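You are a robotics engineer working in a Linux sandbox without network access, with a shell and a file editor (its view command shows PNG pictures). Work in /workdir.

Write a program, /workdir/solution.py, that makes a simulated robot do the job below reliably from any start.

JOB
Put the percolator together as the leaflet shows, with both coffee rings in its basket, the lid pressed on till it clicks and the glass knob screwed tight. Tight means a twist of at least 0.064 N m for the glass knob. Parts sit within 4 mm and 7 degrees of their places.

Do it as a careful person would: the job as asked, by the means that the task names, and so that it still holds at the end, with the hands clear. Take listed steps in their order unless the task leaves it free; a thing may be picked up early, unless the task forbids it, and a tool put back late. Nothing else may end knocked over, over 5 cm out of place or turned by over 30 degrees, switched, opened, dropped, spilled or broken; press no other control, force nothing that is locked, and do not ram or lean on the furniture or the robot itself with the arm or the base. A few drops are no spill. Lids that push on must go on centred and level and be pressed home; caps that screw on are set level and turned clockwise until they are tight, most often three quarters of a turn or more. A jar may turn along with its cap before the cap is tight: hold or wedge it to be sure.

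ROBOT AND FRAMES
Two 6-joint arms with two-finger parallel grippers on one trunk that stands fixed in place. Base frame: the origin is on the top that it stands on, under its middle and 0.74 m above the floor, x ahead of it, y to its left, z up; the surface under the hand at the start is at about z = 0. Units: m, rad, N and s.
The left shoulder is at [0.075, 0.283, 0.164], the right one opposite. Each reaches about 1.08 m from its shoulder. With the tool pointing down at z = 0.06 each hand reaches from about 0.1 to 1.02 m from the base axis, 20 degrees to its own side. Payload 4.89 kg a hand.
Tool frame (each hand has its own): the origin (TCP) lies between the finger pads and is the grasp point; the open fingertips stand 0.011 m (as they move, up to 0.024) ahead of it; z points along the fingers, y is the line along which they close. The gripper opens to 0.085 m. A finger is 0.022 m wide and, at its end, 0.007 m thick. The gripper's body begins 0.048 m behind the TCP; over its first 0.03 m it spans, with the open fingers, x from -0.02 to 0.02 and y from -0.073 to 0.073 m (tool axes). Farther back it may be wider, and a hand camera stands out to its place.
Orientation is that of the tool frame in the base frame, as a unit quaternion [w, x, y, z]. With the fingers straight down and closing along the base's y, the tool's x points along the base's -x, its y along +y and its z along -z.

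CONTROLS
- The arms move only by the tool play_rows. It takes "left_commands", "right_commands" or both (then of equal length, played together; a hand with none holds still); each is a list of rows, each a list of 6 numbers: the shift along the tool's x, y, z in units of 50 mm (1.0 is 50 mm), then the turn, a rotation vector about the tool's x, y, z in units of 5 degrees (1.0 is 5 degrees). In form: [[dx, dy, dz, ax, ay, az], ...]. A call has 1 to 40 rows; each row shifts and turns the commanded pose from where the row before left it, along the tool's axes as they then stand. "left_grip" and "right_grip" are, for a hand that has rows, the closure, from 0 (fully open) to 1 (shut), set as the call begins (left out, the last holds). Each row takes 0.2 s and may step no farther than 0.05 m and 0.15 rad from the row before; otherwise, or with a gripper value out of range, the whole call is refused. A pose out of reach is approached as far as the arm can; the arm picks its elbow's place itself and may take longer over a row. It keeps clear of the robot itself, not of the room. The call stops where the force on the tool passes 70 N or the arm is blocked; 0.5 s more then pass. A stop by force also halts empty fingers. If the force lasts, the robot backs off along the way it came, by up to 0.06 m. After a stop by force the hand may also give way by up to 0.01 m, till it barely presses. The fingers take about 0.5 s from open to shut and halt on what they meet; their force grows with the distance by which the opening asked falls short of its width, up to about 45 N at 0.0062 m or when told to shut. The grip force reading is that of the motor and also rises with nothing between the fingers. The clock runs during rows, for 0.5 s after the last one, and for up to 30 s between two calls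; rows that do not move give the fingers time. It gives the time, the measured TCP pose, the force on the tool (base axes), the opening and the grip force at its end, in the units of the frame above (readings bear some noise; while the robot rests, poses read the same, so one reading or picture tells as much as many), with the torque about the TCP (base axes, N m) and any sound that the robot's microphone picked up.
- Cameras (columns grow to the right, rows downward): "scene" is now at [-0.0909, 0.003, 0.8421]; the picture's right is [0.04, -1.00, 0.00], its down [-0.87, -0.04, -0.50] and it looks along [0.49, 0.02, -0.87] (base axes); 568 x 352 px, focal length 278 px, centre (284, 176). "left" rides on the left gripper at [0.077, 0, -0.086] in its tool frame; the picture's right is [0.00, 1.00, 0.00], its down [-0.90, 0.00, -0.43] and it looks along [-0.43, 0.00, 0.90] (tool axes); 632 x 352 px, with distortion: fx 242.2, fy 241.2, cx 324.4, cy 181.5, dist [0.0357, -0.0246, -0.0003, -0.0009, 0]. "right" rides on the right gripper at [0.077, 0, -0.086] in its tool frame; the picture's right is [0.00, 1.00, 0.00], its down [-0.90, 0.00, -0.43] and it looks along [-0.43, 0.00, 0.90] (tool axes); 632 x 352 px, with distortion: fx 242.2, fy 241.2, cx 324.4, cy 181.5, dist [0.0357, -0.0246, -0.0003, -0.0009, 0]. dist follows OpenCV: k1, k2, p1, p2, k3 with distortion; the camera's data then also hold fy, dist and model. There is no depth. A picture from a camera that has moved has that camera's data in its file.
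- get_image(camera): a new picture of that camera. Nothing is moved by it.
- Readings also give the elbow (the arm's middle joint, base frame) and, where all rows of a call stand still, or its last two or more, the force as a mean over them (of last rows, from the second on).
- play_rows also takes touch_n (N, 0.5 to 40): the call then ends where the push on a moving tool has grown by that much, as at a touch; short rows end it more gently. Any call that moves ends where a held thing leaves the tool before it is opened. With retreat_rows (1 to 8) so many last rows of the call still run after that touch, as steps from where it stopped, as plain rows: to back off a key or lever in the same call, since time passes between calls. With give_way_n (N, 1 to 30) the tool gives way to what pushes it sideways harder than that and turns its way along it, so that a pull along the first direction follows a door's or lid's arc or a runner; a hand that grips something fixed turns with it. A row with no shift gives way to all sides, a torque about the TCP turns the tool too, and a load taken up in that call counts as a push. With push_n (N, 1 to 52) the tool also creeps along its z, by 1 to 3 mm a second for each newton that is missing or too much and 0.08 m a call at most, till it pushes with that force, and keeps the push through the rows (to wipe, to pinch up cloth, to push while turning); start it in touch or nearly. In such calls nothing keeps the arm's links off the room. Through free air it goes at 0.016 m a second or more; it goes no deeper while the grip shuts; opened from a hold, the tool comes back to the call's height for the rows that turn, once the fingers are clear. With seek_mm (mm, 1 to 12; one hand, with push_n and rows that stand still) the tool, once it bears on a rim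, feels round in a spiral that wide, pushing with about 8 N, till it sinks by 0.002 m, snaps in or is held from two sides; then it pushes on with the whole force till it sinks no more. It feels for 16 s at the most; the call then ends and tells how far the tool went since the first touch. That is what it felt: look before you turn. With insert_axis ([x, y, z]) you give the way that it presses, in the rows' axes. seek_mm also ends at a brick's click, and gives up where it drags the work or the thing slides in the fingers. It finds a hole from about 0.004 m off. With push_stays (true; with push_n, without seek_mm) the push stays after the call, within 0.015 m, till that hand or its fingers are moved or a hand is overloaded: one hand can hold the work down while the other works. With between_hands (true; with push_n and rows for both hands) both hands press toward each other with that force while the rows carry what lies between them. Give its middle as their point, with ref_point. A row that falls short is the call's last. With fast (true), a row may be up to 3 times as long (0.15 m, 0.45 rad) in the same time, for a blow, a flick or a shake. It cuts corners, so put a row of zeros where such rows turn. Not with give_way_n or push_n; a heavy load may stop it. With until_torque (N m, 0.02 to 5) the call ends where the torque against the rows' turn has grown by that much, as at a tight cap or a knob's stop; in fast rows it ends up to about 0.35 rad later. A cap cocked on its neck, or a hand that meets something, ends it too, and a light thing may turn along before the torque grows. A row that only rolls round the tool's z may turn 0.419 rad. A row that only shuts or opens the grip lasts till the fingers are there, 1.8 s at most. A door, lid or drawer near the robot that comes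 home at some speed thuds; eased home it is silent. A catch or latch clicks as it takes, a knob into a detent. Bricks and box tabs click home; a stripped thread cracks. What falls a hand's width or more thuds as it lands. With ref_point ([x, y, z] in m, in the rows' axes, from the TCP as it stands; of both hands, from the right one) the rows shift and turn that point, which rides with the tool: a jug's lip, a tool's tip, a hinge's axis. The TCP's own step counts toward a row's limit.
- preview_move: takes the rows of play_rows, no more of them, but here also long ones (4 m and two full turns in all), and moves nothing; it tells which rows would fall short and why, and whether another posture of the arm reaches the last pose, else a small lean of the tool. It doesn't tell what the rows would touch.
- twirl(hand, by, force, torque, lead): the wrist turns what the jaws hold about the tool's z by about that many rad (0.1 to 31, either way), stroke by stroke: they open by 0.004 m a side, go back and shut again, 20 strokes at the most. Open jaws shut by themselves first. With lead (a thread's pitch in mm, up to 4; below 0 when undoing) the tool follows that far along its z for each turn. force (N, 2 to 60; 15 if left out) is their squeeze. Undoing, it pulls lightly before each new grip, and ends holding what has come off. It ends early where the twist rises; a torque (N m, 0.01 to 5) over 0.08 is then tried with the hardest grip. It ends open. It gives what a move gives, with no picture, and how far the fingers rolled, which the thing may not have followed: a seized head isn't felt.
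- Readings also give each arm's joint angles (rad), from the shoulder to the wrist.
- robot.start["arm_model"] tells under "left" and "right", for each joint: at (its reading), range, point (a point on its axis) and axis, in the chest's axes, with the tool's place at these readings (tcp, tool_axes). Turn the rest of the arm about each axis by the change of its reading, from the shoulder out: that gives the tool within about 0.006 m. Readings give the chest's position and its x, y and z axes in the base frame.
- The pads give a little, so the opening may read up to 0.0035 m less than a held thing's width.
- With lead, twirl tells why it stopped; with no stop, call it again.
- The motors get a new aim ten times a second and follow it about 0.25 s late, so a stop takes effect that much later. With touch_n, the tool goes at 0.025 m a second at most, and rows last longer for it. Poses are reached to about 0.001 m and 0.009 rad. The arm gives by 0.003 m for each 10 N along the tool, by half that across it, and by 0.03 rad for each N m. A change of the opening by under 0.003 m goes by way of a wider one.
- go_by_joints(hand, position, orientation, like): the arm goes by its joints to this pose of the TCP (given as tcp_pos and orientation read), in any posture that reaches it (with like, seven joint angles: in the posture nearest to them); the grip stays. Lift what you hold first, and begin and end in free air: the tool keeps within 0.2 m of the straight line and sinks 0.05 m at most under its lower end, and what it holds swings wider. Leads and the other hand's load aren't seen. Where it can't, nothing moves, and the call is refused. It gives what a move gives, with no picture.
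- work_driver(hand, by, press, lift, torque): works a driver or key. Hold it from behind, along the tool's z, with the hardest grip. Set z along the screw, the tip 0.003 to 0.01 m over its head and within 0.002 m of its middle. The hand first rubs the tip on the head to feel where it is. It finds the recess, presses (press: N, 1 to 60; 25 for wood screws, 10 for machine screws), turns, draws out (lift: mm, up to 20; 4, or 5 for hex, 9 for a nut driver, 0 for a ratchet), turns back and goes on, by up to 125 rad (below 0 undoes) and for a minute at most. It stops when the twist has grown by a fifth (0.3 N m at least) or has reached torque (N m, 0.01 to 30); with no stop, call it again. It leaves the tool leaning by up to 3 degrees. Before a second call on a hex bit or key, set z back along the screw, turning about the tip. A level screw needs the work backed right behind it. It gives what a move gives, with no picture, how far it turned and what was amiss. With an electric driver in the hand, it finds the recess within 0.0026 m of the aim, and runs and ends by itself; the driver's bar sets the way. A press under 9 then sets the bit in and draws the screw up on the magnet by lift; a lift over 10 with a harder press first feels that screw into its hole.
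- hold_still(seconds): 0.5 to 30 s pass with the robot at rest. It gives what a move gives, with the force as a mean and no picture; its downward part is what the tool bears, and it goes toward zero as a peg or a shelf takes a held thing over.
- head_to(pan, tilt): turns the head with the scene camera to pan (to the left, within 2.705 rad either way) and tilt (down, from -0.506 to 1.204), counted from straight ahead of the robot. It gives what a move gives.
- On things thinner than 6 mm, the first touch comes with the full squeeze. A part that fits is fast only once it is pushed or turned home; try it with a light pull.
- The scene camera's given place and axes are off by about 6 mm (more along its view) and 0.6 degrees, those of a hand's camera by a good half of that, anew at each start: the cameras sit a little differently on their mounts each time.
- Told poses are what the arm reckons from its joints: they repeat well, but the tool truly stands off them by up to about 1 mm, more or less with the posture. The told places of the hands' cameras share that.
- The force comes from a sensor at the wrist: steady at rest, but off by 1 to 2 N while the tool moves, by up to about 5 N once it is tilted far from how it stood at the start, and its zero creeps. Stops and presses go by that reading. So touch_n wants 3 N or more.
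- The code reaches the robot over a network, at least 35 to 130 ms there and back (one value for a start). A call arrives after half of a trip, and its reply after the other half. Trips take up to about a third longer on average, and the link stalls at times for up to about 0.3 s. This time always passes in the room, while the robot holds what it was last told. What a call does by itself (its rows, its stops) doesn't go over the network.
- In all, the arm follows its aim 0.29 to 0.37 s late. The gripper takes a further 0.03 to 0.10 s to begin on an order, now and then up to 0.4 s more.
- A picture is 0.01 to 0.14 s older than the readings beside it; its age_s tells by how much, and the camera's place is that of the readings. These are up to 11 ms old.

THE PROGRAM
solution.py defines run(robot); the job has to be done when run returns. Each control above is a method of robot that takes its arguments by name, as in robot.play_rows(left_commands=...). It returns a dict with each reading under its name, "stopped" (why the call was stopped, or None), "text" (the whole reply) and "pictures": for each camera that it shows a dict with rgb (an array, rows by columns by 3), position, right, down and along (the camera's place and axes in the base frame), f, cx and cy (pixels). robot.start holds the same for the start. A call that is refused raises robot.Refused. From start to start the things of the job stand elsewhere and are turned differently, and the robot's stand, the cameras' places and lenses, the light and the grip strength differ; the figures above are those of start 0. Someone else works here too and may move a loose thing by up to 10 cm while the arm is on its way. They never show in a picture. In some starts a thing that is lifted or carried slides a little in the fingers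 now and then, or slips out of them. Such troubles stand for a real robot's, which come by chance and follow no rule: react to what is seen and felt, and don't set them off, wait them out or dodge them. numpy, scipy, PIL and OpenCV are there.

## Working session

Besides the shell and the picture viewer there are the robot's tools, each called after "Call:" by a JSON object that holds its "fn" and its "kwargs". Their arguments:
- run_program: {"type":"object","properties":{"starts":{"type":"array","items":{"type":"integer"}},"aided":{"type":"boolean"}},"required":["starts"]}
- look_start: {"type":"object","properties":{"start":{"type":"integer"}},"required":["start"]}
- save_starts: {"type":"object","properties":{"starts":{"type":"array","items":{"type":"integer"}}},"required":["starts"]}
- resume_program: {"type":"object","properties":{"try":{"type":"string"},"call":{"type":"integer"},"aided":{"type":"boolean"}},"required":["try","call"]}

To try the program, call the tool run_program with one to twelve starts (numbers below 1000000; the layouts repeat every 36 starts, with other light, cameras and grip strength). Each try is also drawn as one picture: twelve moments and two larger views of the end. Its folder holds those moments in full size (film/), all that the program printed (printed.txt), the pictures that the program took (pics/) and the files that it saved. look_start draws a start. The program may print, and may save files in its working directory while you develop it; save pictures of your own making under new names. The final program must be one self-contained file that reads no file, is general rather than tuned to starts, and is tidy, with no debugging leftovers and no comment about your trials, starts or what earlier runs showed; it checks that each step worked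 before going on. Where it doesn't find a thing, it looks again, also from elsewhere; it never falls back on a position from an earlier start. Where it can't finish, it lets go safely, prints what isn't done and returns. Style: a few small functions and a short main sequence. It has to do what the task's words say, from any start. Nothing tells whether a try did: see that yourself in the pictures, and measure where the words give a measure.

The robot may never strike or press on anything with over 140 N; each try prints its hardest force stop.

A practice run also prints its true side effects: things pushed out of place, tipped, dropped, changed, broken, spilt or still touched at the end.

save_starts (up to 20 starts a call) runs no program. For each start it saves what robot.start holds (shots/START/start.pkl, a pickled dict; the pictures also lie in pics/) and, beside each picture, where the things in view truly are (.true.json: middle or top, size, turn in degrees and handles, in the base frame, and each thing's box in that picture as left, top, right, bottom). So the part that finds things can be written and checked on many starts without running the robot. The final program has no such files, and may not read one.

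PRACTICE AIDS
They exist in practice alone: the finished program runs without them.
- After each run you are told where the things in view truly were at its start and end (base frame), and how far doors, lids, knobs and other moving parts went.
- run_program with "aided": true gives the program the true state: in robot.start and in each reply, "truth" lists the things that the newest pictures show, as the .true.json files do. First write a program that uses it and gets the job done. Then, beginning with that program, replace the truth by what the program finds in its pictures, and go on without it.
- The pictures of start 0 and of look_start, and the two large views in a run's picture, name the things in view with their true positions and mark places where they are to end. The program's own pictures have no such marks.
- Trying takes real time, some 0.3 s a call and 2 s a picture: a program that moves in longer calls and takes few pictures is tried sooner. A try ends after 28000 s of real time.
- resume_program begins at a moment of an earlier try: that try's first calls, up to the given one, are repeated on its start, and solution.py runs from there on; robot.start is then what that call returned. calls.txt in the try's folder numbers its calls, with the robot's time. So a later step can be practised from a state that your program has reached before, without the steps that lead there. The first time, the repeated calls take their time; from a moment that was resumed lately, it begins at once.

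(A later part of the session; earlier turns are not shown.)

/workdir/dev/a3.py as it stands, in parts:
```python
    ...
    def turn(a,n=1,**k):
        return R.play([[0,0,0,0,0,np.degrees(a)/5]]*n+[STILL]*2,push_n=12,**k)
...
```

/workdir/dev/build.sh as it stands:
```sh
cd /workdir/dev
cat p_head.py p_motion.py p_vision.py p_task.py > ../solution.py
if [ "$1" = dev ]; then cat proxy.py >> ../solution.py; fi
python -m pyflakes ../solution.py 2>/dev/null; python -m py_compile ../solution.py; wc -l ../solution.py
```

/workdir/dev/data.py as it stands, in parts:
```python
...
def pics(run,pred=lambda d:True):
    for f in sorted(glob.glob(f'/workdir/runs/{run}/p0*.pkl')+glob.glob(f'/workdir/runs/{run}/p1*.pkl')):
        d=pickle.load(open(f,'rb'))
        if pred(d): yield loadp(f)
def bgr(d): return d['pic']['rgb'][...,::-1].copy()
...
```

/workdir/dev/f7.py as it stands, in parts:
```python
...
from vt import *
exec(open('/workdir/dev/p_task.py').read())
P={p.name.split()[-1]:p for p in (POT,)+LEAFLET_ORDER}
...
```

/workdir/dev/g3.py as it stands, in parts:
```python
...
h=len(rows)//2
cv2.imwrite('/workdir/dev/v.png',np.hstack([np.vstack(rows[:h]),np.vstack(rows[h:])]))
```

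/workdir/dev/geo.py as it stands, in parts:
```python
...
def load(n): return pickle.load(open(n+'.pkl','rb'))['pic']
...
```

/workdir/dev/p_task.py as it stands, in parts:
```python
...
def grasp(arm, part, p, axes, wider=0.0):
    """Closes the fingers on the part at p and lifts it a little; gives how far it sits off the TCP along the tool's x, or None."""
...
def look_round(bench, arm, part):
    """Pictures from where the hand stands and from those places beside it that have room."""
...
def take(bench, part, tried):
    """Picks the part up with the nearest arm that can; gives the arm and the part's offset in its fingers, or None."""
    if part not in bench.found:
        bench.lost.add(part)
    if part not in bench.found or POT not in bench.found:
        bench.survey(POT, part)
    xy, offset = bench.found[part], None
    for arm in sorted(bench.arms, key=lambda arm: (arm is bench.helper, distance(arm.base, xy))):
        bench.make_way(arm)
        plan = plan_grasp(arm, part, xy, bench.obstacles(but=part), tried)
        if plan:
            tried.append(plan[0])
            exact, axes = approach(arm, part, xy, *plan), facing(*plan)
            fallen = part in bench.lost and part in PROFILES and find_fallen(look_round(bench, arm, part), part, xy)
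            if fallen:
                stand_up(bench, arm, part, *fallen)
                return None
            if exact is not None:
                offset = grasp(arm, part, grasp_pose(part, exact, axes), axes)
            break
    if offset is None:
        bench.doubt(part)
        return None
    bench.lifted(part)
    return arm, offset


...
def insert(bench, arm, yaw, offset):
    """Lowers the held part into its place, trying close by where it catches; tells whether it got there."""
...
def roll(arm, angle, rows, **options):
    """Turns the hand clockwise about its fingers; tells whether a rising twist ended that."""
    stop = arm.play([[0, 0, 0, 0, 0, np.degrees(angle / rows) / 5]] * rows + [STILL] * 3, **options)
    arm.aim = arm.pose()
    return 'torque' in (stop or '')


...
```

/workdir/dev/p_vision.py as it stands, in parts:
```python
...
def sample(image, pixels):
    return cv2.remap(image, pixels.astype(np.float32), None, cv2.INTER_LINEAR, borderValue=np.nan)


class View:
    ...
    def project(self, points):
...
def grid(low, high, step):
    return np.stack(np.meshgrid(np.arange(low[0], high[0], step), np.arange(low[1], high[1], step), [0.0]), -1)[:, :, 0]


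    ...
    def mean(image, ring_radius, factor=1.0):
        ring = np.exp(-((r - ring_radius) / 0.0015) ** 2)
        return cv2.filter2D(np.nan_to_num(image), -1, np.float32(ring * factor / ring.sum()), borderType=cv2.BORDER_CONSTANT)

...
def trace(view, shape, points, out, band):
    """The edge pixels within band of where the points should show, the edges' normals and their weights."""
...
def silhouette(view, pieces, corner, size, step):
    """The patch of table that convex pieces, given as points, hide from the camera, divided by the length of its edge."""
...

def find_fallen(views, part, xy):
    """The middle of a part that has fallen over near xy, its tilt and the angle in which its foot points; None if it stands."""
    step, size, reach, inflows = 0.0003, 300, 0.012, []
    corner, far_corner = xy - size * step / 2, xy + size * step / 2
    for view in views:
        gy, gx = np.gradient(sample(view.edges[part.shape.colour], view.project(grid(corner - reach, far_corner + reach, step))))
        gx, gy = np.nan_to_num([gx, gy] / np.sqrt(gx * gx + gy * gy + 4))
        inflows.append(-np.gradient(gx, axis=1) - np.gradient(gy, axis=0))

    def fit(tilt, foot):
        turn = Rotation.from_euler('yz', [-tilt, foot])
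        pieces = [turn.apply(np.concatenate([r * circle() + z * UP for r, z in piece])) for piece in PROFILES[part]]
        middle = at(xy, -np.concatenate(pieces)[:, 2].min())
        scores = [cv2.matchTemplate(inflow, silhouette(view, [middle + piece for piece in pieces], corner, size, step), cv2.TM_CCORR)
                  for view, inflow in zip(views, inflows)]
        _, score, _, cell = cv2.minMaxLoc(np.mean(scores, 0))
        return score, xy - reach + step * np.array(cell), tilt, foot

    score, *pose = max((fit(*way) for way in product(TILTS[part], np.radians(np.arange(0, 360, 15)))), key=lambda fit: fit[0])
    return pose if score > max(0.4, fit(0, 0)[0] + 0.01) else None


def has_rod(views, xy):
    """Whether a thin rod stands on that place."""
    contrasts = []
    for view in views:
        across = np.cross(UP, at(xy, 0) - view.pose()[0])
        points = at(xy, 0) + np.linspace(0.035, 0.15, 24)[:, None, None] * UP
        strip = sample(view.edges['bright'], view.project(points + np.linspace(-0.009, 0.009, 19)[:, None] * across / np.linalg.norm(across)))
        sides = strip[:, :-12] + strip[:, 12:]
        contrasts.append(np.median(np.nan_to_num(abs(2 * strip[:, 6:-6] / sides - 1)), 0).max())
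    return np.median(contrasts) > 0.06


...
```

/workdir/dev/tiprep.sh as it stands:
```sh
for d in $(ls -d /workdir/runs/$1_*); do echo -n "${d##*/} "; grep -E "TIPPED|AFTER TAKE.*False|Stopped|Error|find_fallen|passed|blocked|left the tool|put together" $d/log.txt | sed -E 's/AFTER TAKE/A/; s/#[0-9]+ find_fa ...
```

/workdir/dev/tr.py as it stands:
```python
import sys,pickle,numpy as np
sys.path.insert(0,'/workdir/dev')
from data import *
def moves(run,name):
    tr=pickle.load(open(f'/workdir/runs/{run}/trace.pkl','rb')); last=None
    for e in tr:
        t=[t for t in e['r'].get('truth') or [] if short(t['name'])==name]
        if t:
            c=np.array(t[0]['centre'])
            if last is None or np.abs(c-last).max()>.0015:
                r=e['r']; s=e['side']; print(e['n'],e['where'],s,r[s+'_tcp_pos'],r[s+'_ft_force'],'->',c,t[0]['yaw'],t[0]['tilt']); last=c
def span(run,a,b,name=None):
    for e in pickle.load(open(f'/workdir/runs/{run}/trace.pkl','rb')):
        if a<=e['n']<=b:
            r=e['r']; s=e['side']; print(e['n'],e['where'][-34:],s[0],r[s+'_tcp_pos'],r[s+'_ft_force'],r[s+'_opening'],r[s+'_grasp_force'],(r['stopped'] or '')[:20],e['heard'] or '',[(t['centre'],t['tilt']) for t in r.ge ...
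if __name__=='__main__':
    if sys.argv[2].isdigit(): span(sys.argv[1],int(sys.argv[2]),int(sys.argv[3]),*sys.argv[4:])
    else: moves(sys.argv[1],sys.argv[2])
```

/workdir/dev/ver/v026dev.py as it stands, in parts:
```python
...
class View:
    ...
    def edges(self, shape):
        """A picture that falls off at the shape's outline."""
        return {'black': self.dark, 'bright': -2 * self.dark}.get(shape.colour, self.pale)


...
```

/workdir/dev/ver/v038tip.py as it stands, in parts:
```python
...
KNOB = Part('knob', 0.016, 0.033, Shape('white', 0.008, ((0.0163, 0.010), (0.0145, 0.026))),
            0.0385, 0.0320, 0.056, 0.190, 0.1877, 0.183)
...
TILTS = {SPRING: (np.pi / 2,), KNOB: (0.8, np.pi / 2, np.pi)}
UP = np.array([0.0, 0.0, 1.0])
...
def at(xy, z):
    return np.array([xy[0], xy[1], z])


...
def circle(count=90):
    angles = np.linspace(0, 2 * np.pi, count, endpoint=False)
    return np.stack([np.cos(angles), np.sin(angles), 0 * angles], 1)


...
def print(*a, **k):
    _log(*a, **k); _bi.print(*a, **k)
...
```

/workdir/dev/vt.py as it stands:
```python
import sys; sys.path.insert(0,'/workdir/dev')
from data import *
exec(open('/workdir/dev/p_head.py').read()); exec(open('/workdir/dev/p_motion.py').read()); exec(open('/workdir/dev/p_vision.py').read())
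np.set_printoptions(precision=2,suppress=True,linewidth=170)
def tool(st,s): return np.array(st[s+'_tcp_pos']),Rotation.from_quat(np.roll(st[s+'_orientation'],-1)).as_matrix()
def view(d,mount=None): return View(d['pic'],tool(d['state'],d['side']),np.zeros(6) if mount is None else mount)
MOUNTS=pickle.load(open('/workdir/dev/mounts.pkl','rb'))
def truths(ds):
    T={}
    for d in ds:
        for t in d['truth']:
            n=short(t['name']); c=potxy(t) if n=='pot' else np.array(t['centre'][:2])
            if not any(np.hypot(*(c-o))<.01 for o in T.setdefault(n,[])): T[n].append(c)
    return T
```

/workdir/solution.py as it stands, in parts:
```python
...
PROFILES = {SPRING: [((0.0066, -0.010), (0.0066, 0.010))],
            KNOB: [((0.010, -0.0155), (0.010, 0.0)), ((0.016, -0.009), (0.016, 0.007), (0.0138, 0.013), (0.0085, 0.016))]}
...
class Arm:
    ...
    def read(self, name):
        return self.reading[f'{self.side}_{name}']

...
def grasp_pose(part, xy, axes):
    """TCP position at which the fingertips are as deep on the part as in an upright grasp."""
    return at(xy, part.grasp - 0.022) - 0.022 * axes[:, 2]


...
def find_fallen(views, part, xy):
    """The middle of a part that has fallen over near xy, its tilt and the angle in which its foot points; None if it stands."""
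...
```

```bash
cd /workdir && python - <<'E'
s=open('/workdir/dev/p_task.py').read()
old='''            fallen = part in bench.lost and part in PROFILES and find_fallen(look_round(bench, arm, part), part, xy)
'''
new='''            xy = xy if exact is None else exact
            fallen = part in bench.lost and part in PROFILES and find_fallen(look_round(bench, arm, part), part, xy)
'''
assert old in s
s=s.replace(old,new).replace("grasp(arm, part, grasp_pose(part, exact, axes), axes)","grasp(arm, part, grasp_pose(part, xy, axes), axes)")
open('/workdir/dev/p_task.py','w').write(s)
E
sh dev/build.sh dev && cat dev/tip2.py >> solution.py && python -m py_compile solution.py; grep -B1 -A14 "TIPPED spring" runs/040_start96/log.txt | grep -v "locate\|handle at" | cut -c1-130
```

```text
1046 ../solution.py
   #135 see approach spring h 0.074 s 0.60 q 0.76 shift 0.2 err [0.7, 0.1] z 0.0 tilt 0
TIPPED spring ([0.358, 0.203, 0.006], 25.0, 90)
#171 plan_grasp left spring -> (-1.069, 0)
   #175 see approach spring h 0.213 s 0.61 q 0.58 shift 1.1 err [-2.3, -0.2] z -0.003 tilt 90
   #177 see approach spring h 0.124 s 0.53 q 0.54 shift 6.0 err [3.6, 0.3] z -0.003 tilt 90
   #179 see approach spring h 0.075 s 0.56 q 0.50 shift 0.4 err [3.7, -0.1] z -0.003 tilt 90
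#180 find_fallen spring -> None
#187 take spring -> None
#210 plan_grasp left spring -> (-1.063, 0)
   #214 see approach spring h 0.213 s 0.63 q 0.61 shift 2.0 err [-1.6, -0.9] z 0.0 tilt 90
   #216 see approach spring h 0.123 s 0.57 q 0.50 shift 6.0 err [4.4, -0.5] z 0.0 tilt 90
   #218 see approach spring h 0.074 s 0.56 q 0.48 shift 0.6 err [4.8, -0.8] z 0.0 tilt 90
```

Call:
{"fn": "run_program", "kwargs": {"starts": [1,2,38,7,11,14,28,33], "aided": true}}

```text
start 1: the program ran to its end; ended at 1305 s after 773 calls; force stops 0; side effects: none; picture: runs/041_start1/film.png
truly, at the start (base frame, m): percolator pot middle [0.309, 0.099, 0.08], turned 16.0 degrees; pump stem middle [0.355, 0.255, 0.084], turned 175.0 degrees; basket spring middle [0.254, 0.422, 0.01], turned 63.0 degrees; coffee basket middle [0.476, 0.256, 0.027], turned 22.0 degrees; coffee filter ring middle [0.432, 0.443, 0.011], turned 1.0 degrees; spreader plate middle [0.181, -0.293, 0.011], turned 67.0 degrees; percolator lid middle [0.368, -0.281, 0.019], turned 122.0 degrees; glass knob middle [0.252, -0.159, 0.016], turned -173.0 degrees; percolator leaflet middle [0.602, -0.041, 0.133], turned -84.0 degrees
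truly, at the end (base frame, m): percolator pot middle [0.309, 0.099, 0.08], turned 15.0 degrees; percolator lid middle [0.295, 0.096, 0.171], turned 42.0 degrees; glass knob middle [0.295, 0.096, 0.199], turned -30.0 degrees; percolator leaflet middle [0.602, -0.041, 0.133], turned -84.0 degrees
The percolator is put together.

start 2: the program ran to its end; ended at 1102 s after 671 calls; force stops 0; side effects: none; picture: runs/041_start2/film.png
truly, at the start (base frame, m): percolator pot middle [0.317, 0.057, 0.08], turned 15.0 degrees; pump stem middle [0.327, 0.212, 0.084], turned -165.0 degrees; basket spring middle [0.413, 0.363, 0.01], turned 135.0 degrees; coffee basket middle [0.374, 0.496, 0.027], turned 157.0 degrees; coffee filter ring middle [0.342, 0.334, 0.011], turned 50.0 degrees; coffee filter ring middle [0.25, 0.313, 0.011], turned 175.0 degrees; spreader plate middle [0.121, 0.175, 0.011], turned 163.0 degrees; percolator lid middle [0.153, -0.203, 0.019], turned -126.0 degrees; glass knob middle [0.173, 0.005, 0.016], turned -61.0 degrees; percolator leaflet middle [0.599, 0.19, 0.133], turned -91.0 degrees; holder leaflet middle [0.549, 0.97, 0.133], turned -90.0 degrees
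truly, at the end (base frame, m): percolator pot middle [0.318, 0.057, 0.08], turned 14.0 degrees; spreader plate middle [0.303, 0.054, 0.147], turned -36.0 degrees; percolator lid middle [0.303, 0.053, 0.171], turned 40.0 degrees; glass knob middle [0.303, 0.053, 0.199], turned 45.0 degrees; percolator leaflet middle [0.599, 0.19, 0.133], turned -91.0 degrees
The percolator is put together.

start 38: the program ran to its end; ended at 1117 s after 648 calls; force stops 0; side effects: none; picture: runs/041_start38/film.png
truly, at the start (base frame, m): percolator pot middle [0.317, 0.057, 0.08], turned 15.0 degrees; pump stem middle [0.327, 0.212, 0.084], turned -165.0 degrees; basket spring middle [0.413, 0.363, 0.01], turned 135.0 degrees; coffee basket middle [0.374, 0.496, 0.027], turned 157.0 degrees; coffee filter ring middle [0.342, 0.334, 0.011], turned 50.0 degrees; coffee filter ring middle [0.25, 0.313, 0.011], turned 175.0 degrees; spreader plate middle [0.121, 0.175, 0.011], turned 163.0 degrees; percolator lid middle [0.153, -0.203, 0.019], turned -126.0 degrees; glass knob middle [0.173, 0.005, 0.016], turned -61.0 degrees; percolator leaflet middle [0.599, 0.19, 0.133], turned -91.0 degrees
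truly, at the end (base frame, m): percolator pot middle [0.317, 0.058, 0.08], turned 11.0 degrees; percolator lid middle [0.303, 0.055, 0.171], turned 31.0 degrees; glass knob middle [0.303, 0.055, 0.199], turned -160.0 degrees; percolator leaflet middle [0.599, 0.19, 0.133], turned -91.0 degrees
The percolator is put together.

start 7: the program ran to its end; ended at 1224 s after 721 calls; force stops 0; side effects: none; picture: runs/041_start7/film.png
truly, at the start (base frame, m): percolator pot middle [0.326, 0.044, 0.08], turned 3.0 degrees; pump stem middle [0.071, 0.185, 0.084], turned -58.0 degrees; coffee basket middle [0.33, 0.382, 0.027], turned -122.0 degrees; coffee filter ring middle [0.402, -0.142, 0.011], turned -27.0 degrees; coffee filter ring middle [0.291, 0.236, 0.011], turned 175.0 degrees; spreader plate middle [0.185, -0.265, 0.011], turned 160.0 degrees; percolator lid middle [0.353, -0.311, 0.019], turned 108.0 degrees; glass knob middle [0.259, -0.446, 0.016], turned -67.0 degrees; percolator leaflet middle [0.605, 0.049, 0.133], turned -90.0 degrees
truly, at the end (base frame, m): percolator pot middle [0.328, 0.044, 0.08], turned -1.0 degrees; percolator lid middle [0.314, 0.044, 0.171], turned 24.0 degrees; glass knob middle [0.314, 0.044, 0.199], turned 152.0 degrees; percolator leaflet middle [0.605, 0.049, 0.133], turned -90.0 degrees
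The percolator is put together.

start 11: the program ran to its end; ended at 1005 s after 599 calls; force stops 0; side effects: none; picture: runs/041_start11/film.png
truly, at the start (base frame, m): percolator pot middle [0.376, -0.069, 0.08], turned -166.0 degrees; pump stem middle [0.183, 0.114, 0.084], turned 7.0 degrees; basket spring middle [0.482, 0.109, 0.01], turned 13.0 degrees; coffee basket middle [0.386, 0.153, 0.027], turned -32.0 degrees; coffee filter ring middle [0.071, 0.166, 0.011], turned 121.0 degrees; coffee filter ring middle [0.328, 0.347, 0.011], turned 114.0 degrees; spreader plate middle [0.127, -0.056, 0.011], turned 132.0 degrees; percolator lid middle [0.122, -0.226, 0.019], turned -111.0 degrees; glass knob middle [0.388, -0.265, 0.016], turned -70.0 degrees; percolator leaflet middle [0.637, -0.106, 0.133], turned -92.0 degrees
truly, at the end (base frame, m): percolator pot middle [0.376, -0.068, 0.08], turned -168.0 degrees; percolator lid middle [0.391, -0.064, 0.171], turned 62.0 degrees; glass knob middle [0.391, -0.064, 0.2], turned -74.0 degrees; percolator leaflet middle [0.637, -0.106, 0.133], turned -92.0 degrees
The second ring slipped out of the left hand.
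The percolator is put together.

start 14: the program ran to its end; ended at 949 s after 578 calls; force stops 0; side effects: none; picture: runs/041_start14/film.png
truly, at the start (base frame, m): percolator pot middle [0.217, 0.042, 0.08], turned 59.0 degrees; pump stem middle [0.191, 0.254, 0.084], turned 91.0 degrees; coffee basket middle [0.338, 0.263, 0.027], turned 26.0 degrees; coffee filter ring middle [0.408, 0.018, 0.011], turned 95.0 degrees; coffee filter ring middle [0.243, 0.443, 0.011], turned -149.0 degrees; spreader plate middle [0.398, -0.323, 0.011], turned 63.0 degrees; percolator lid middle [0.322, -0.168, 0.019], turned -108.0 degrees; glass knob middle [0.176, -0.166, 0.016], turned 62.0 degrees; percolator leaflet middle [0.624, 0.068, 0.133], turned -99.0 degrees
truly, at the end (base frame, m): percolator pot middle [0.217, 0.042, 0.08], turned 59.0 degrees; percolator lid middle [0.209, 0.03, 0.171], turned -179.0 degrees; glass knob middle [0.209, 0.03, 0.204], turned 175.0 degrees; percolator leaflet middle [0.624, 0.068, 0.133], turned -99.0 degrees
Stopped: the knob does not get tight. Not in place: knob

start 28: the program ran to its end; ended at 968 s after 572 calls; force stops 0; side effects: none; picture: runs/041_start28/film.png
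truly, at the start (base frame, m): percolator pot middle [0.362, -0.036, 0.08], turned -29.0 degrees; pump stem middle [0.364, 0.154, 0.084], turned 160.0 degrees; basket spring middle [0.502, 0.344, 0.01], turned 65.0 degrees; coffee basket middle [0.42, 0.275, 0.027], turned 8.0 degrees; coffee filter ring middle [0.19, 0.098, 0.011], turned -121.0 degrees; coffee filter ring middle [0.267, 0.282, 0.011], turned -166.0 degrees; spreader plate middle [0.356, -0.199, 0.011], turned 90.0 degrees; percolator lid middle [0.443, -0.371, 0.019], turned -168.0 degrees; glass knob middle [0.163, -0.091, 0.016], turned -25.0 degrees; percolator leaflet middle [0.655, -0.085, 0.133], turned -90.0 degrees
truly, at the end (base frame, m): percolator pot middle [0.362, -0.035, 0.08], turned -30.0 degrees; percolator lid middle [0.349, -0.028, 0.171], turned 137.0 degrees; glass knob middle [0.349, -0.028, 0.199], turned -160.0 degrees; percolator leaflet middle [0.655, -0.085, 0.133], turned -90.0 degrees
The percolator is put together.

start 33: the program ran to its end; ended at 398 s after 183 calls; force stops 0; side effects: none; picture: runs/041_start33/film.png
truly, at the start (base frame, m): percolator pot middle [0.392, -0.032, 0.08], turned 158.0 degrees; pump stem middle [0.466, 0.352, 0.084], turned -87.0 degrees; coffee basket middle [0.334, 0.222, 0.027], turned -169.0 degrees; coffee filter ring middle [0.172, 0.139, 0.011], turned -142.0 degrees; coffee filter ring middle [0.19, 0.294, 0.011], turned -117.0 degrees; spreader plate middle [0.216, -0.153, 0.011], turned -16.0 degrees; percolator lid middle [0.41, -0.424, 0.019], turned 177.0 degrees; glass knob middle [0.314, -0.346, 0.016], turned -130.0 degrees; percolator leaflet middle [0.629, 0.051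, 0.133], turned -89.0 degrees
truly, at the end (base frame, m): percolator pot middle [0.392, -0.032, 0.08], turned 158.0 degrees; pump stem middle [0.497, 0.158, 0.022], turned -42.0 degrees; basket spring middle [0.212, -0.008, 0.01], turned 118.0 degrees; coffee basket middle [0.334, 0.222, 0.027], turned -169.0 degrees; coffee filter ring middle [0.172, 0.139, 0.011], turned -142.0 degrees; coffee filter ring middle [0.19, 0.294, 0.011], turned -117.0 degrees; spreader plate middle [0.216, -0.153, 0.011], turned -16.0 degrees; percolator lid middle [0.41, -0.424, 0.019], turned 177.0 degrees; glass knob middle [0.314, -0.346, 0.016], turned -130.0 degrees; percolator leaflet middle [0.629, 0.051, 0.133], turned -89.0 degrees
The stem slipped out of the left hand.
Stopped: cannot find the stem. Not in place: stem, spring, basket, first ring, second ring, spreader, lid, knob
```

```bash
cd /workdir && sh dev/tiprep.sh 041; grep -A70 "TIPPED knob" runs/041_start14/log.txt | grep -v "locate\|handle at" | cut -c1-150 | tail -32; echo; grep -v "locate\|handle at" runs/041_start33/log.txt | cut -c1-200 | tail -14; python dev/tr.py 041_start33 110 120 stem | cut -c1-200
```

```text
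041_start1 T spring 0.258 0.404 59.0, 90)|F 1.571, 2.618)|A  spring 0.279 0.48 -30.0, 0)|FNone|FNone|FNone|T knob 0.242 -0.134 171.0, 90)|FNone|F 3.142, 0.7854)|A WRONG knob 0.367 -0.422 -112.0, 46)|F 0.8, 1.571)|A  knob 0.367 -0.419 164.0, 0)|FNone|OK|
041_start11 T spring 0.48 0.119 -7.0, 90)|F 1.571, 1.309)|A  spring 0.356 0.44 3.0, 90)|F 1.571, 1.571)|A  spring 0.358 0.44 -132.0, 180)|FNone|SLIP|T knob 0.388 -0.26 -72.0, 0)|FNone|OK|
041_start14 T spring 0.104 0.184 -13.0, 90)|F 1.571, 0)|A  spring 0.364 0.42 179.0, 90)|F 1.571, 1.571)|A  spring 0.361 0.42 0.0, 0)|FNone|T knob 0.191 -0.213 -59.0, 90)|FNone|Stopped: the knob does not get tight. Not in place: knob|
041_start2 T spring 0.421 0.389 166.0, 90)|F 1.571, 1.309)|A  spring 0.158 0.478 121.0, 180)|FNone|FNone|T knob 0.199 0.032 -107.0, 90)|F 0.8, 0)|A  knob 0.382 0.415 -20.0, 180)|F 3.142, 0)|A WRONG knob 0.357 0.491 92.0, 90)|F 1.571, 0)|A  knob 0.357 0.483 61.0, 0)|FNone|OK|
041_start28 T spring 0.506 0.339 22.0, 0)|FNone|T knob 0.22 -0.1 106.0, 180)|F 3.142, 0.5236)|A  knob 0.367 -0.42 89.0, 90)|F 1.571, 0)|A  knob 0.377 -0.42 106.0, 0)|FNone|OK|
041_start33 SLIP|Stopped: cannot find the stem. Not in place: stem, spring, basket, first ring, second ring|
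041_start38 T spring 0.41 0.396 -37.0, 90)|F 1.571, 1.047)|A  spring None|FNone|FNone|T knob 0.204 -0.001 -9.0, 46)|F 0.8, 3.403)|A  knob 0.375 -0.412 -120.0, 90)|F 1.571, 2.618)|A  knob 0.367 -0.419 105.0, 0)|FNone|OK|
041_start7 T spring 0.161 -0.017 -51.0, 90)|F 1.571, 0.7854)|A  spring 0.359 -0.441 -3.0, 0)|FNone|T knob 0.272 -0.419 -62.0, 90)|FNone|FNone|F 1.571, 3.665)|A WRONG knob 0.363 -0.421 -84.0, 90)|F 1.571, 3.142)|A  knob 0.368 -0.42 16.0, 0)|FNone|OK|
TIPPED knob ([0.191, -0.213, 0.016], -59.0, 90)
#529 plan_grasp right knob -> (0.4574, 0)
   #533 see approach knob h 0.219 s 0.74 q 0.64 shift 0.8 err [-1.1, -0.5] z -0.007 tilt 90
   #535 see approach knob h 0.129 s 0.62 q 0.55 shift 0.9 err [-0.2, -0.6] z -0.007 tilt 90
   #537 see approach knob h 0.080 s 0.61 q 0.65 shift 0.3 err [-0.1, -0.3] z -0.007 tilt 90
#546 find_fallen knob -> None
#553 take knob -> (right, -8.905e-05)
   #557 see hover lid h 0.259 s 0.73 q 0.61 shift 1.4 err [0.1, -0.4] z 0.152 tilt 0
#558 hover right -> 3.669
   #563 t=904.0 fit_part[knob]>fit_part[knob]>insert>feel>move [0.2089, 0.0297, 0.2272] w=0.0312  the force on the tool changed by as much as w
#563 insert right -> True tcp [0.2089, 0.0297, 0.2272] torque [0.11, 0.02, 0.03]
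#575 screw_knob right -> False tcp [0.2091, 0.0302, 0.2237] torque [0.0, 0.02, 0.03]
Stopped: the knob does not get tight. Not in place: knob

   calib views 12 q 0.48 foot [0.4055, -0.038] true [0.4056, -0.0375]
#59 calibrate right -> None mount [5.064, -0.9346, 6.1088, 7.1262, -6.2738, 1.5397]
   calib views 12 q 0.61 foot [0.4059, -0.0379] true [0.4056, -0.0375]
#96 calibrate left -> None mount [-0.6478, -0.838, -6.4729, -0.1585, -5.9358, -1.4095]
#97 plan_grasp left stem -> (0.1626, 0)
   #101 see approach stem h 0.340 s 0.61 q 0.65 shift 0.8 err [1.1, -0.1] z 0.0 tilt 0
   #103 see approach stem h 0.250 s 0.62 q 0.61 shift 0.3 err [0.8, 0.0] z 0.0 tilt 0
   #105 see approach stem h 0.201 s 0.62 q 0.61 shift 0.4 err [0.5, -0.3] z 0.0 tilt 0
#112 take stem -> (left, 0.0002442)
   #114 t=187.1 fit_part[stem]>fit_part[stem]>hover>travel [0.4072, 0.022, 0.38] w=0.0 ['heard: thud'] the held thing left the tool; the commanded p
The stem slipped out of the left hand.
#114 hover left -> None
#116 set_down left -> None at [0.407, 0.0222, 0.4299] top 0.430
Stopped: cannot find the stem. Not in place: stem, spring, basket, first ring, second ring, spreader, lid, knob
110 it_part[stem]>take>grasp>feel>move l [0.4655, 0.3514, 0.1597] [0.2, -0.5, 0.2] 0.0395 0.1   [([0.466, 0.352, 0.084], 0)]
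111 em]>fit_part[stem]>take>grasp>grip l [0.4655, 0.3515, 0.1599] [0.3, -0.4, 0.6] 0.0068 19.5   [([0.466, 0.351, 0.084], 0)]
112 em]>fit_part[stem]>take>grasp>move l [0.4651, 0.3515, 0.1895] [-0.1, -0.1, -0.7] 0.0068 20.1   [([0.464, 0.351, 0.086], 0)]
114 [stem]>fit_part[stem]>hover>travel l [0.4072, 0.022, 0.38] [0.2, -0.1, -0.1] 0.0 15.8 stopped in row 18 (l ['heard: thud'] [([0.49, 0.159, 0.022], 102)]
115 it_part[stem]>set_down>let_go>grip l [0.4072, 0.022, 0.3799] [0.4, -0.4, 0.0] 0.0186 0.1   [([0.497, 0.158, 0.022], 103)]
116 it_part[stem]>set_down>let_go>move l [0.407, 0.0222, 0.4299] [-0.1, -0.4, -0.1] 0.0186 0.0   [([0.497, 0.158, 0.022], 103)]
117 rt[stem]>take>survey>make_way>park l [0.4751, 0.357, 0.3588] [-0.1, -0.5, 0.3] 0.0186 0.2   [([0.497, 0.158, 0.022], 103)]
118 t[stem]>fit_part[stem]>take>survey r [0.4591, -0.4592, 0.3156] [0.0, 0.1, 0.2] 0.0851 0.0   [([0.497, 0.158, 0.022], 103)]
120 t[stem]>fit_part[stem]>take>survey r [0.4383, -0.2369, 0.3154] [0.0, 0.0, 0.0] 0.0851 0.1   [([0.497, 0.158, 0.022], 103)]
```

View /workdir/runs/041_start33/film.png

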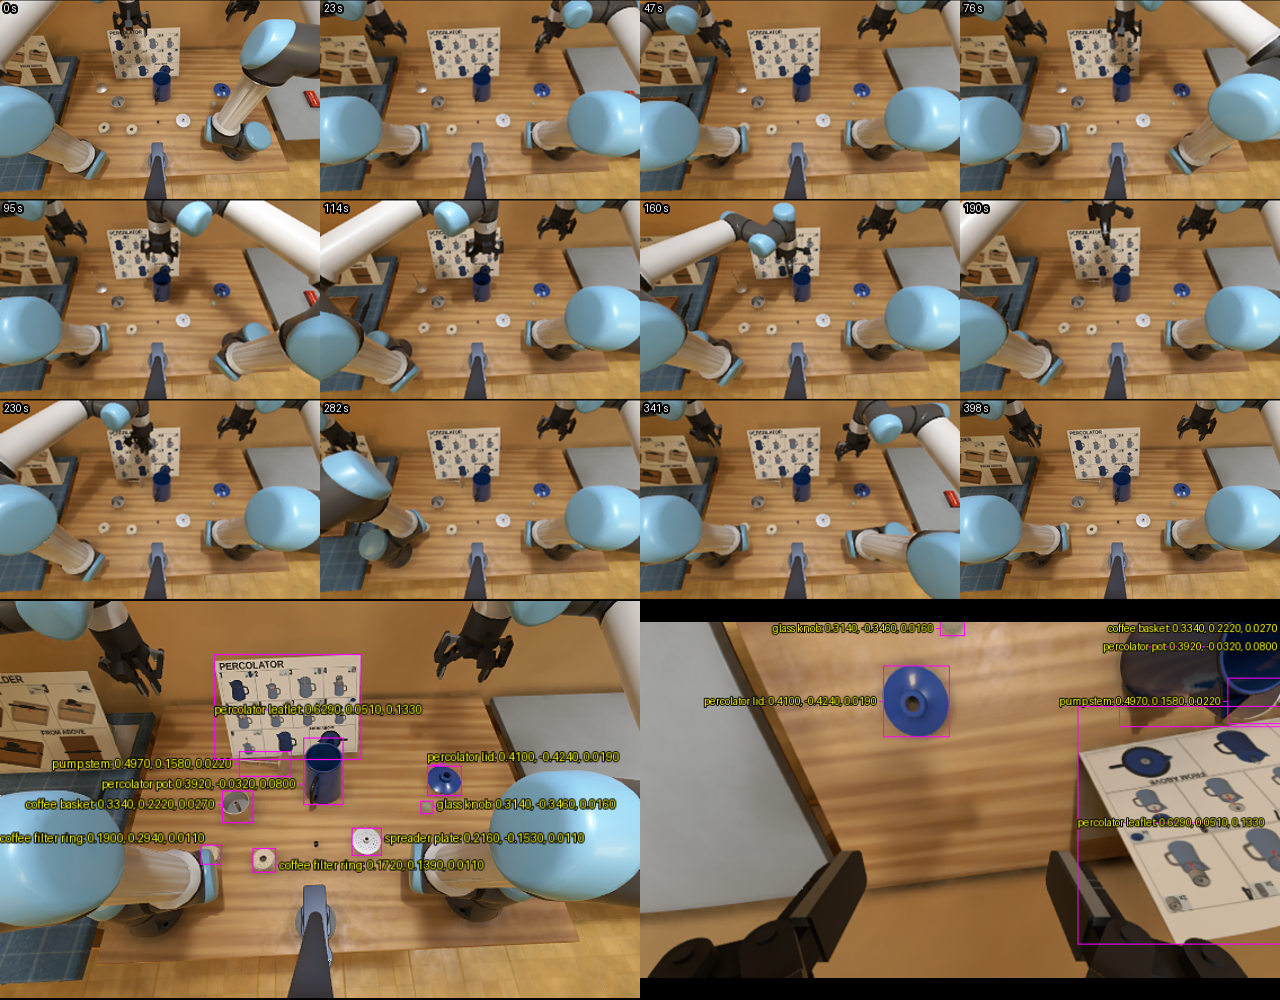

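```bash
cd /workdir && cat > dev/g5.py <<'E'
import glob,pickle,re,os,numpy as np
short=lambda n: n.split()[-1].replace('plate','spreader')
N=0;seen=set()
for r in sorted(glob.glob('/workdir/runs/0[1-4]*')):
    try: tr=pickle.load(open(r+'/trace.pkl','rb'))
    except Exception: continue
    if not any('[knob]' in e['where'] or '[stem]' in e['where'] for e in tr): continue
    N+=1
    for i,e in enumerate(tr):
        if 'left the tool' in (e['r']['stopped'] or ''):
            m=re.search(r'fit_part\[([a-z ]+)\]',e['where']); name=m.group(1).split()[-1] if m else '?'
            s=e['side']; p=np.array(e['r'][s+'_tcp_pos']); q=e['r'][s+'_orientation']
            from scipy.spatial.transform import Rotation as Ro
            lean=np.degrees(np.arccos(-Ro.from_quat(np.roll(q,-1)).as_matrix()[2,2]))
            T=[t for f in tr[i+1:i+14] for t in f['r'].get('truth') or [] if short(t['name'])==name]
            t=min(T[-6:],key=lambda t:np.hypot(*(np.array(t['centre'][:2])-p[:2]))) if T else None
            print(os.path.basename(r),name,e['where'].split(']>')[-1][:26],'z %.2f lean %d'%(p[2],round(lean)),t and (t['centre'][2],t['tilt']))
print(N,'runs')
E
python dev/g5.py
```

```text
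017_start11 ? travel z 0.24 lean 13 None
022_start20 basket hover>travel z 0.34 lean 0 (0.027, 0)
025_start32 lid set_down>travel z 0.34 lean 24 (0.019, 180)
025_start33 lid hover>travel z 0.34 lean 0 (0.019, 0)
025_start36 spring set_down>travel z 0.20 lean 14 (0.006, 90)
025_start57 basket hover>travel z 0.09 lean 0 (0.027, 0)
026_start40 knob set_down>carry>travel z 0.26 lean 14 (0.018, 152)
027_start40 ring hover>travel z 0.25 lean 0 (0.011, 0)
027_start49 basket set_down>travel z 0.09 lean 14 (0.027, 0)
027_start54 basket hover>travel z 0.27 lean 1 (0.027, 0)
027_start56 stem hover>travel z 0.38 lean 0 (0.084, 0)
028_start58 ring set_down>travel z 0.06 lean 14 (0.011, 0)
028_start6 basket hover>travel z 0.28 lean 0 (0.027, 0)
028_start67 basket hover>travel z 0.28 lean 0 (0.027, 0)
030_start71 basket take>grasp>move z 0.09 lean 0 (0.027, 0)
030_start73 spring set_down>travel z 0.06 lean 14 (0.01, 0)
030_start73 lid hover>travel z 0.26 lean 0 (0.019, 0)
030_start78 knob take>grasp>move z 0.07 lean 0 (0.016, 0)
031_start84 spreader set_down>travel z 0.06 lean 14 (0.011, 0)
031_start84 lid hover>travel z 0.34 lean 0 (0.019, 180)
031_start87 lid take>grasp>move z 0.08 lean 0 (0.019, 0)
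032_start102 basket set_down>travel z 0.11 lean 24 (0.027, 0)
032_start103 lid take>grasp>move z 0.08 lean 0 (0.019, 0)
032_start103 lid hover>travel z 0.27 lean 0 (0.019, 0)
032_start94 stem hover>travel z 0.38 lean 0 (0.084, 0)
032_start96 knob set_down>travel z 0.07 lean 14 (0.016, 90)
038_start96 knob hover>travel z 0.26 lean 0 (0.016, 180)
039_start96 ring hover>travel z 0.25 lean 0 (0.011, 0)
040_start96 ring hover>travel z 0.25 lean 0 (0.011, 0)
041_start11 ring hover>travel z 0.25 lean 1 (0.011, 0)
041_start33 stem hover>travel z 0.38 lean 0 (0.022, 103)
144 runs
```

```bash
cd /workdir && cat > dev/g6.py <<'E'
import sys,collections,re; sys.path.insert(0,'/workdir/dev')
from vt import *
G=[]
for r in sorted(sum([glob.glob('/workdir/runs/'+p+'*') for p in sys.argv[1:]],[])):
    groups=[]
    for d in pics(r.split('/')[-1],lambda d:'look_round' in d['where'] and '[knob]' in d['where']):
        n=int(d['file'][-8:-4])
        if groups and n-groups[-1][0]<8: groups[-1][0]=n; groups[-1][1].append(d)
        else: groups.append([n,[d]])
    for n,ds in groups:
        t=[t for d in ds for t in d['truth'] if short(t['name'])=='knob']
        if t: G.append((r.split('/')[-1],n,t[0],ds))
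pickle.dump(G,open('/tmp/knobs.pkl','wb')); print(len(G))
src=open('/workdir/dev/p_vision.py').read(); src=src[src.index('def find_fallen'):src.index('def has_rod')]
exec(src[:src.index('    score, *pose')].replace('find_fallen','ff')+'    return [fit(0,0)]+[max((fit(t,a) for a in np.radians(np.arange(0,360,15 if t<3 else 360))),key=lambda f:f[0]) for t in TILTS[part]]\n')
rows=[]
for r,n,t,ds in G:
    if t['tilt']<70 or t['tilt']>110: continue
    vs=[view(d,d['mount']) for d in ds]; F=ff(vs,KNOB,np.array(t['centre'][:2])); s=np.array([f[0] for f in F])
    print(r,n,len(ds),t['tilt'],t['yaw'],'%.2f'%s[0],(100*(s[1:]-s[0])).round(1),[round(np.degrees(f[3])) for f in F[1:3]])
    if s[2]-s.max()<0 or s[2]-s[0]<.02:
        tiles=[]
        for d,v in zip(ds,vs):
            u,w=v.project(np.array(t['centre'])).astype(int)
            tiles.append(cv2.resize(cv2.copyMakeBorder(bgr(d),50,50,50,50,cv2.BORDER_CONSTANT)[w+10:w+90,u+10:u+90],(200,200),interpolation=cv2.INTER_CUBIC))
        tiles+=[np.zeros((200,200,3),np.uint8)]*(4-len(tiles)); cv2.putText(tiles[0],f'{r} {n}',(2,14),0,.45,(0,0,255),1); rows.append(np.hstack(tiles))
rows=rows[:8]
if len(rows)%2: rows.append(0*rows[0])
h=len(rows)//2
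cv2.imwrite('/workdir/dev/v.png',np.hstack([np.vstack(rows[:h]),np.vstack(rows[h:])]))
E
python dev/g6.py 037 038 039 040 041
```

```text
68
038_start30 484 2 90 -91.0 0.52 [12.6 24.5  5.2] [150, 180]
038_start30 517 3 90 -103.0 0.64 [-8.8 16.2  1.9] [165, 165]
038_start96 554 4 90 -13.0 0.76 [-7.   9.6  0.5] [240, 75]
040_start1 586 4 90 143.0 0.59 [-12.   -2.   -1.3] [315, 225]
040_start1 637 4 90 142.0 0.61 [-6.9  2.1  1.4] [240, 240]
040_start1 719 4 90 -88.0 0.62 [-9.6  4.4 -0.3] [195, 0]
040_start2 470 1 90 -107.0 0.69 [ 4.2  2.3 -3. ] [345, 345]
041_start1 601 4 90 171.0 0.54 [-5.3 -1.7 -0. ] [285, 255]
041_start1 652 4 90 172.0 0.59 [-7.1  0.   0.8] [60, 255]
041_start14 545 3 90 -59.0 0.56 [-8.5 -0.1 -2.1] [15, 30]
041_start2 514 1 90 -107.0 0.60 [7.7 6.8 3.7] [0, 0]
041_start2 589 4 90 92.0 0.56 [0.7 5.9 3.5] [30, 0]
041_start28 488 4 90 89.0 0.57 [-10.1   8.5   0. ] [240, 0]
041_start38 563 4 90 -120.0 0.53 [-10.8   5.6  -1.3] [60, 150]
041_start7 490 4 90 -62.0 0.50 [-8.1 -0.8  0.2] [285, 210]
041_start7 546 4 90 -62.0 0.50 [-7.3  1.1  0.7] [300, 210]
041_start7 602 4 90 -63.0 0.51 [-8.6  4.   0.6] [120, 210]
041_start7 644 4 90 -84.0 0.58 [-11.4   3.1  -0.4] [195, 180]
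```

View /workdir/dev/v.png

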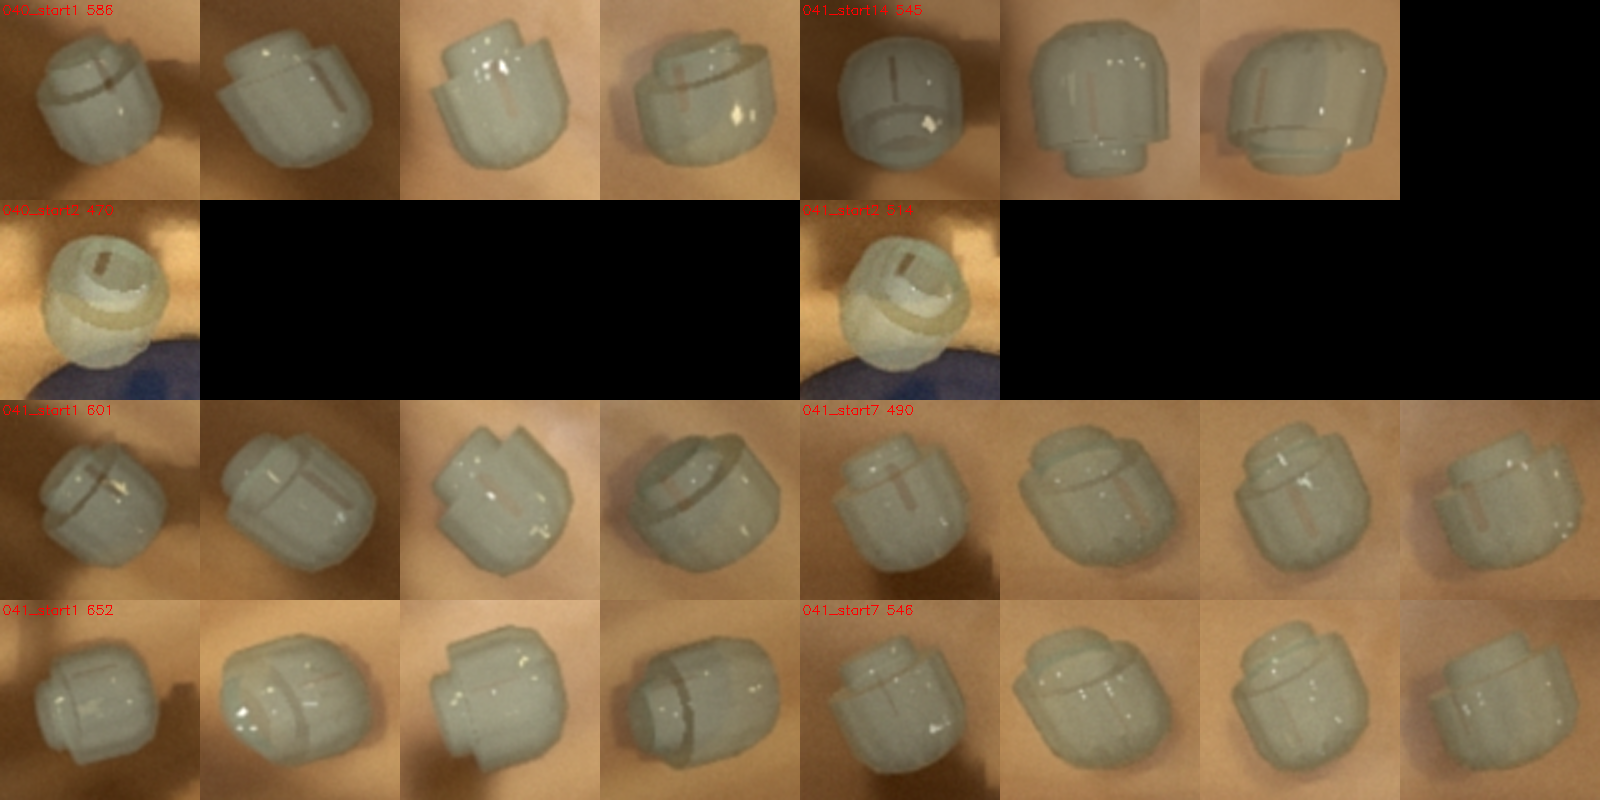

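```bash
cd /workdir && cat > dev/g7.py <<'E'
import sys,collections,re; sys.path.insert(0,'/workdir/dev')
from vt import *
from scipy.optimize import minimize
G=pickle.load(open('/tmp/knobs.pkl','rb'))
step,size,reach=0.0003,300,0.004
def prep(ds,xy):
    vs=[view(d,d['mount']) for d in ds]; corner=xy-size*step/2; I=[]
    for v in vs:
        gy,gx=np.gradient(sample(v.edges['white'],v.project(grid(corner-reach,xy+size*step/2+reach,step))))
        gx,gy=np.nan_to_num([gx,gy]/np.sqrt(gx*gx+gy*gy+4)); I.append(-np.gradient(gx,axis=1)-np.gradient(gy,axis=0))
    return vs,I,xy,corner
def fit(P,prof,tilt,foot):
    vs,I,xy,corner=P; turn=Rotation.from_euler('yz',[-tilt,foot])
    pieces=[turn.apply(np.concatenate([r*circle()+z*UP for r,z in pc])) for pc in prof]
    mid=at(xy,-np.concatenate(pieces)[:,2].min())
    return float(np.mean([cv2.matchTemplate(i,silhouette(v,[mid+p for p in pieces],corner,size,step),cv2.TM_CCORR) for v,i in zip(vs,I)],0).max())
if __name__=='__main__':
    L=[]
    for r,n,t,ds in G:
        if 70<t['tilt']<110 and len(ds)>2:
            P=prep(ds,np.array(t['centre'][:2])); a0=np.radians(t['yaw']+90)
            S=[(fit(P,PROFILES[KNOB],np.pi/2,a),a) for a in a0+np.radians(np.arange(-12,13,3))]
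            print(r,n,np.array([s for s,_ in S])); L.append((P,max(S)[1]))
    def prof(x): 
        x=x/1000; return [((x[0],x[1]),(x[0],0.0)),((x[2],x[3]),(x[2],x[4]),(x[5],x[6]),(x[7],x[8]))]
    x=np.array([10,-15.5,16,-9,7,13.8,13,8.5,16.]); f=lambda x:np.mean([fit(P,prof(x),np.pi/2,a) for P,a in L[::2]]); best=f(x); print(best)
    for d in (1,.5,.5,.25):
        for i in range(9):
            for s in (d,-d):
                y=x.copy(); y[i]+=s; v=f(y)
                if v>best: x,best=y,v; break
        print(x,best,flush=True)
E
timeout 570 python dev/g7.py
```

```text
038_start30 517 [0.63 0.64 0.65 0.66 0.66 0.65 0.65 0.64 0.63]
038_start96 554 [0.73 0.78 0.82 0.85 0.86 0.85 0.82 0.79 0.75]
040_start1 586 [0.53 0.56 0.58 0.59 0.6  0.59 0.56 0.54 0.52]
040_start1 637 [0.57 0.6  0.62 0.65 0.66 0.66 0.64 0.61 0.58]
040_start1 719 [0.58 0.61 0.64 0.67 0.68 0.67 0.64 0.61 0.58]
041_start1 601 [0.48 0.51 0.53 0.55 0.56 0.56 0.54 0.52 0.5 ]
041_start1 652 [0.54 0.57 0.6  0.62 0.62 0.6  0.58 0.57 0.55]
041_start14 545 [0.5  0.52 0.53 0.54 0.55 0.53 0.52 0.5  0.48]
041_start2 589 [0.55 0.55 0.56 0.56 0.55 0.55 0.55 0.56 0.55]
041_start28 488 [0.56 0.56 0.57 0.58 0.58 0.58 0.57 0.56 0.56]
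041_start38 563 [0.48 0.49 0.5  0.51 0.51 0.51 0.51 0.5  0.49]
041_start7 490 [0.45 0.44 0.44 0.44 0.43 0.43 0.43 0.43 0.44]
041_start7 546 [0.46 0.47 0.46 0.47 0.46 0.45 0.45 0.45 0.45]
041_start7 602 [0.48 0.49 0.48 0.48 0.48 0.48 0.48 0.48 0.48]
041_start7 644 [0.54 0.55 0.55 0.56 0.56 0.57 0.57 0.56 0.55]
0.5825488157570362
[  9.  -14.5  16.   -8.    6.   12.8  12.    8.5  16. ] 0.6167458221316338
[  9.5 -14.5  15.5  -8.5   6.5  12.8  11.5   8.5  16. ] 0.6265606805682182
[ 10.  -14.5  15.5  -9.    7.   12.8  11.5   8.5  16. ] 0.6309974789619446
[ 10.25 -14.5   15.75  -8.75   7.25  12.8   11.5    8.5   15.75] 0.6326304823160172
```

```bash
cd /workdir && cat > dev/g8.py <<'E'
import sys; sys.path.insert(0,'/workdir/dev')
from g7 import *
import g7
from multiprocessing import Pool
cv2.setNumThreads(1); g7.reach=0.008
def prof(x):
    x=np.array(x)/1000; return [((x[0],x[1]),(x[0],0.0)),((x[2],x[3]),(x[2],x[4]),(x[5],x[6]),(x[7],x[8]))]
X=[[10,-15.5,16,-9,7,13.8,13,8.5,16.],[10.2,-14.5,15.8,-8.8,7.2,12.8,11.5,8.5,15.8],[10.2,-15,15.8,-9,7,13,12,8.5,16]]
def one(g):
    r,n,t,ds=g; P=prep(ds,np.array(t['centre'][:2])); A=np.radians(np.arange(0,360,10))
    return r,n,len(ds),int(round(t['tilt']/45)*45),[[fit(P,prof(x),0,0),max(fit(P,prof(x),.8,a) for a in A),max(fit(P,prof(x),np.pi/2,a) for a in A),fit(P,prof(x),np.pi,0)] for x in X]
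R=Pool(2).map(one,G); pickle.dump(R,open('/tmp/g8.pkl','wb'))
for k in range(len(X)):
    print(X[k])
    for tilt in (0,45,90,180):
        S=np.array([r[4][k] for r in R if r[3]==tilt and r[2]>1]); own=[0,45,90,180].index(tilt)
        D=100*(S[:,own:own+1]-S); print(' ',tilt,len(S),'own minus others: min',D.min(0).round(1),'median',np.median(D,0).round(1))
E
timeout 575 python dev/g8.py
```

```text
[10, -15.5, 16, -9, 7, 13.8, 13, 8.5, 16.0]
  0 28 own minus others: min [ 0.  14.5 10.5  1.2] median [ 0.  23.  15.7  3.8]
  45 16 own minus others: min [ 0.7  0.  -1.7 -1.1] median [12.9  0.  10.3  8.9]
  90 16 own minus others: min [-0.7  5.2  0.  -1. ] median [ 4.4 12.2  0.   3.1]
  180 6 own minus others: min [ 3.3 17.4 13.8  0. ] median [ 5.2 21.5 17.1  0. ]
[10.2, -14.5, 15.8, -8.8, 7.2, 12.8, 11.5, 8.5, 15.8]
  0 28 own minus others: min [ 0.   3.9  3.6 -6.9] median [ 0.  12.4  6.6 -1.2]
  45 16 own minus others: min [12.1  0.   6.7  6. ] median [18.4  0.  12.7 11.8]
  90 16 own minus others: min [ 1.  -2.   0.   1.2] median [7.  6.2 0.  4.2]
  180 6 own minus others: min [12.   7.8 11.9  0. ] median [15.1 10.5 13.3  0. ]
[10.2, -15, 15.8, -9, 7, 13, 12, 8.5, 16]
  0 28 own minus others: min [ 0.   7.4  6.6 -4.9] median [ 0.  15.9 10.3  1.6]
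  45 16 own minus others: min [9.4 0.  5.9 4.8] median [18.1  0.  12.6 11.2]
  90 16 own minus others: min [-0.1  4.1  0.   0.1] median [6.  7.7 0.  4.5]
  180 6 own minus others: min [ 9.8 10.4 13.5  0. ] median [13.9 14.2 15.3  0. ]
```

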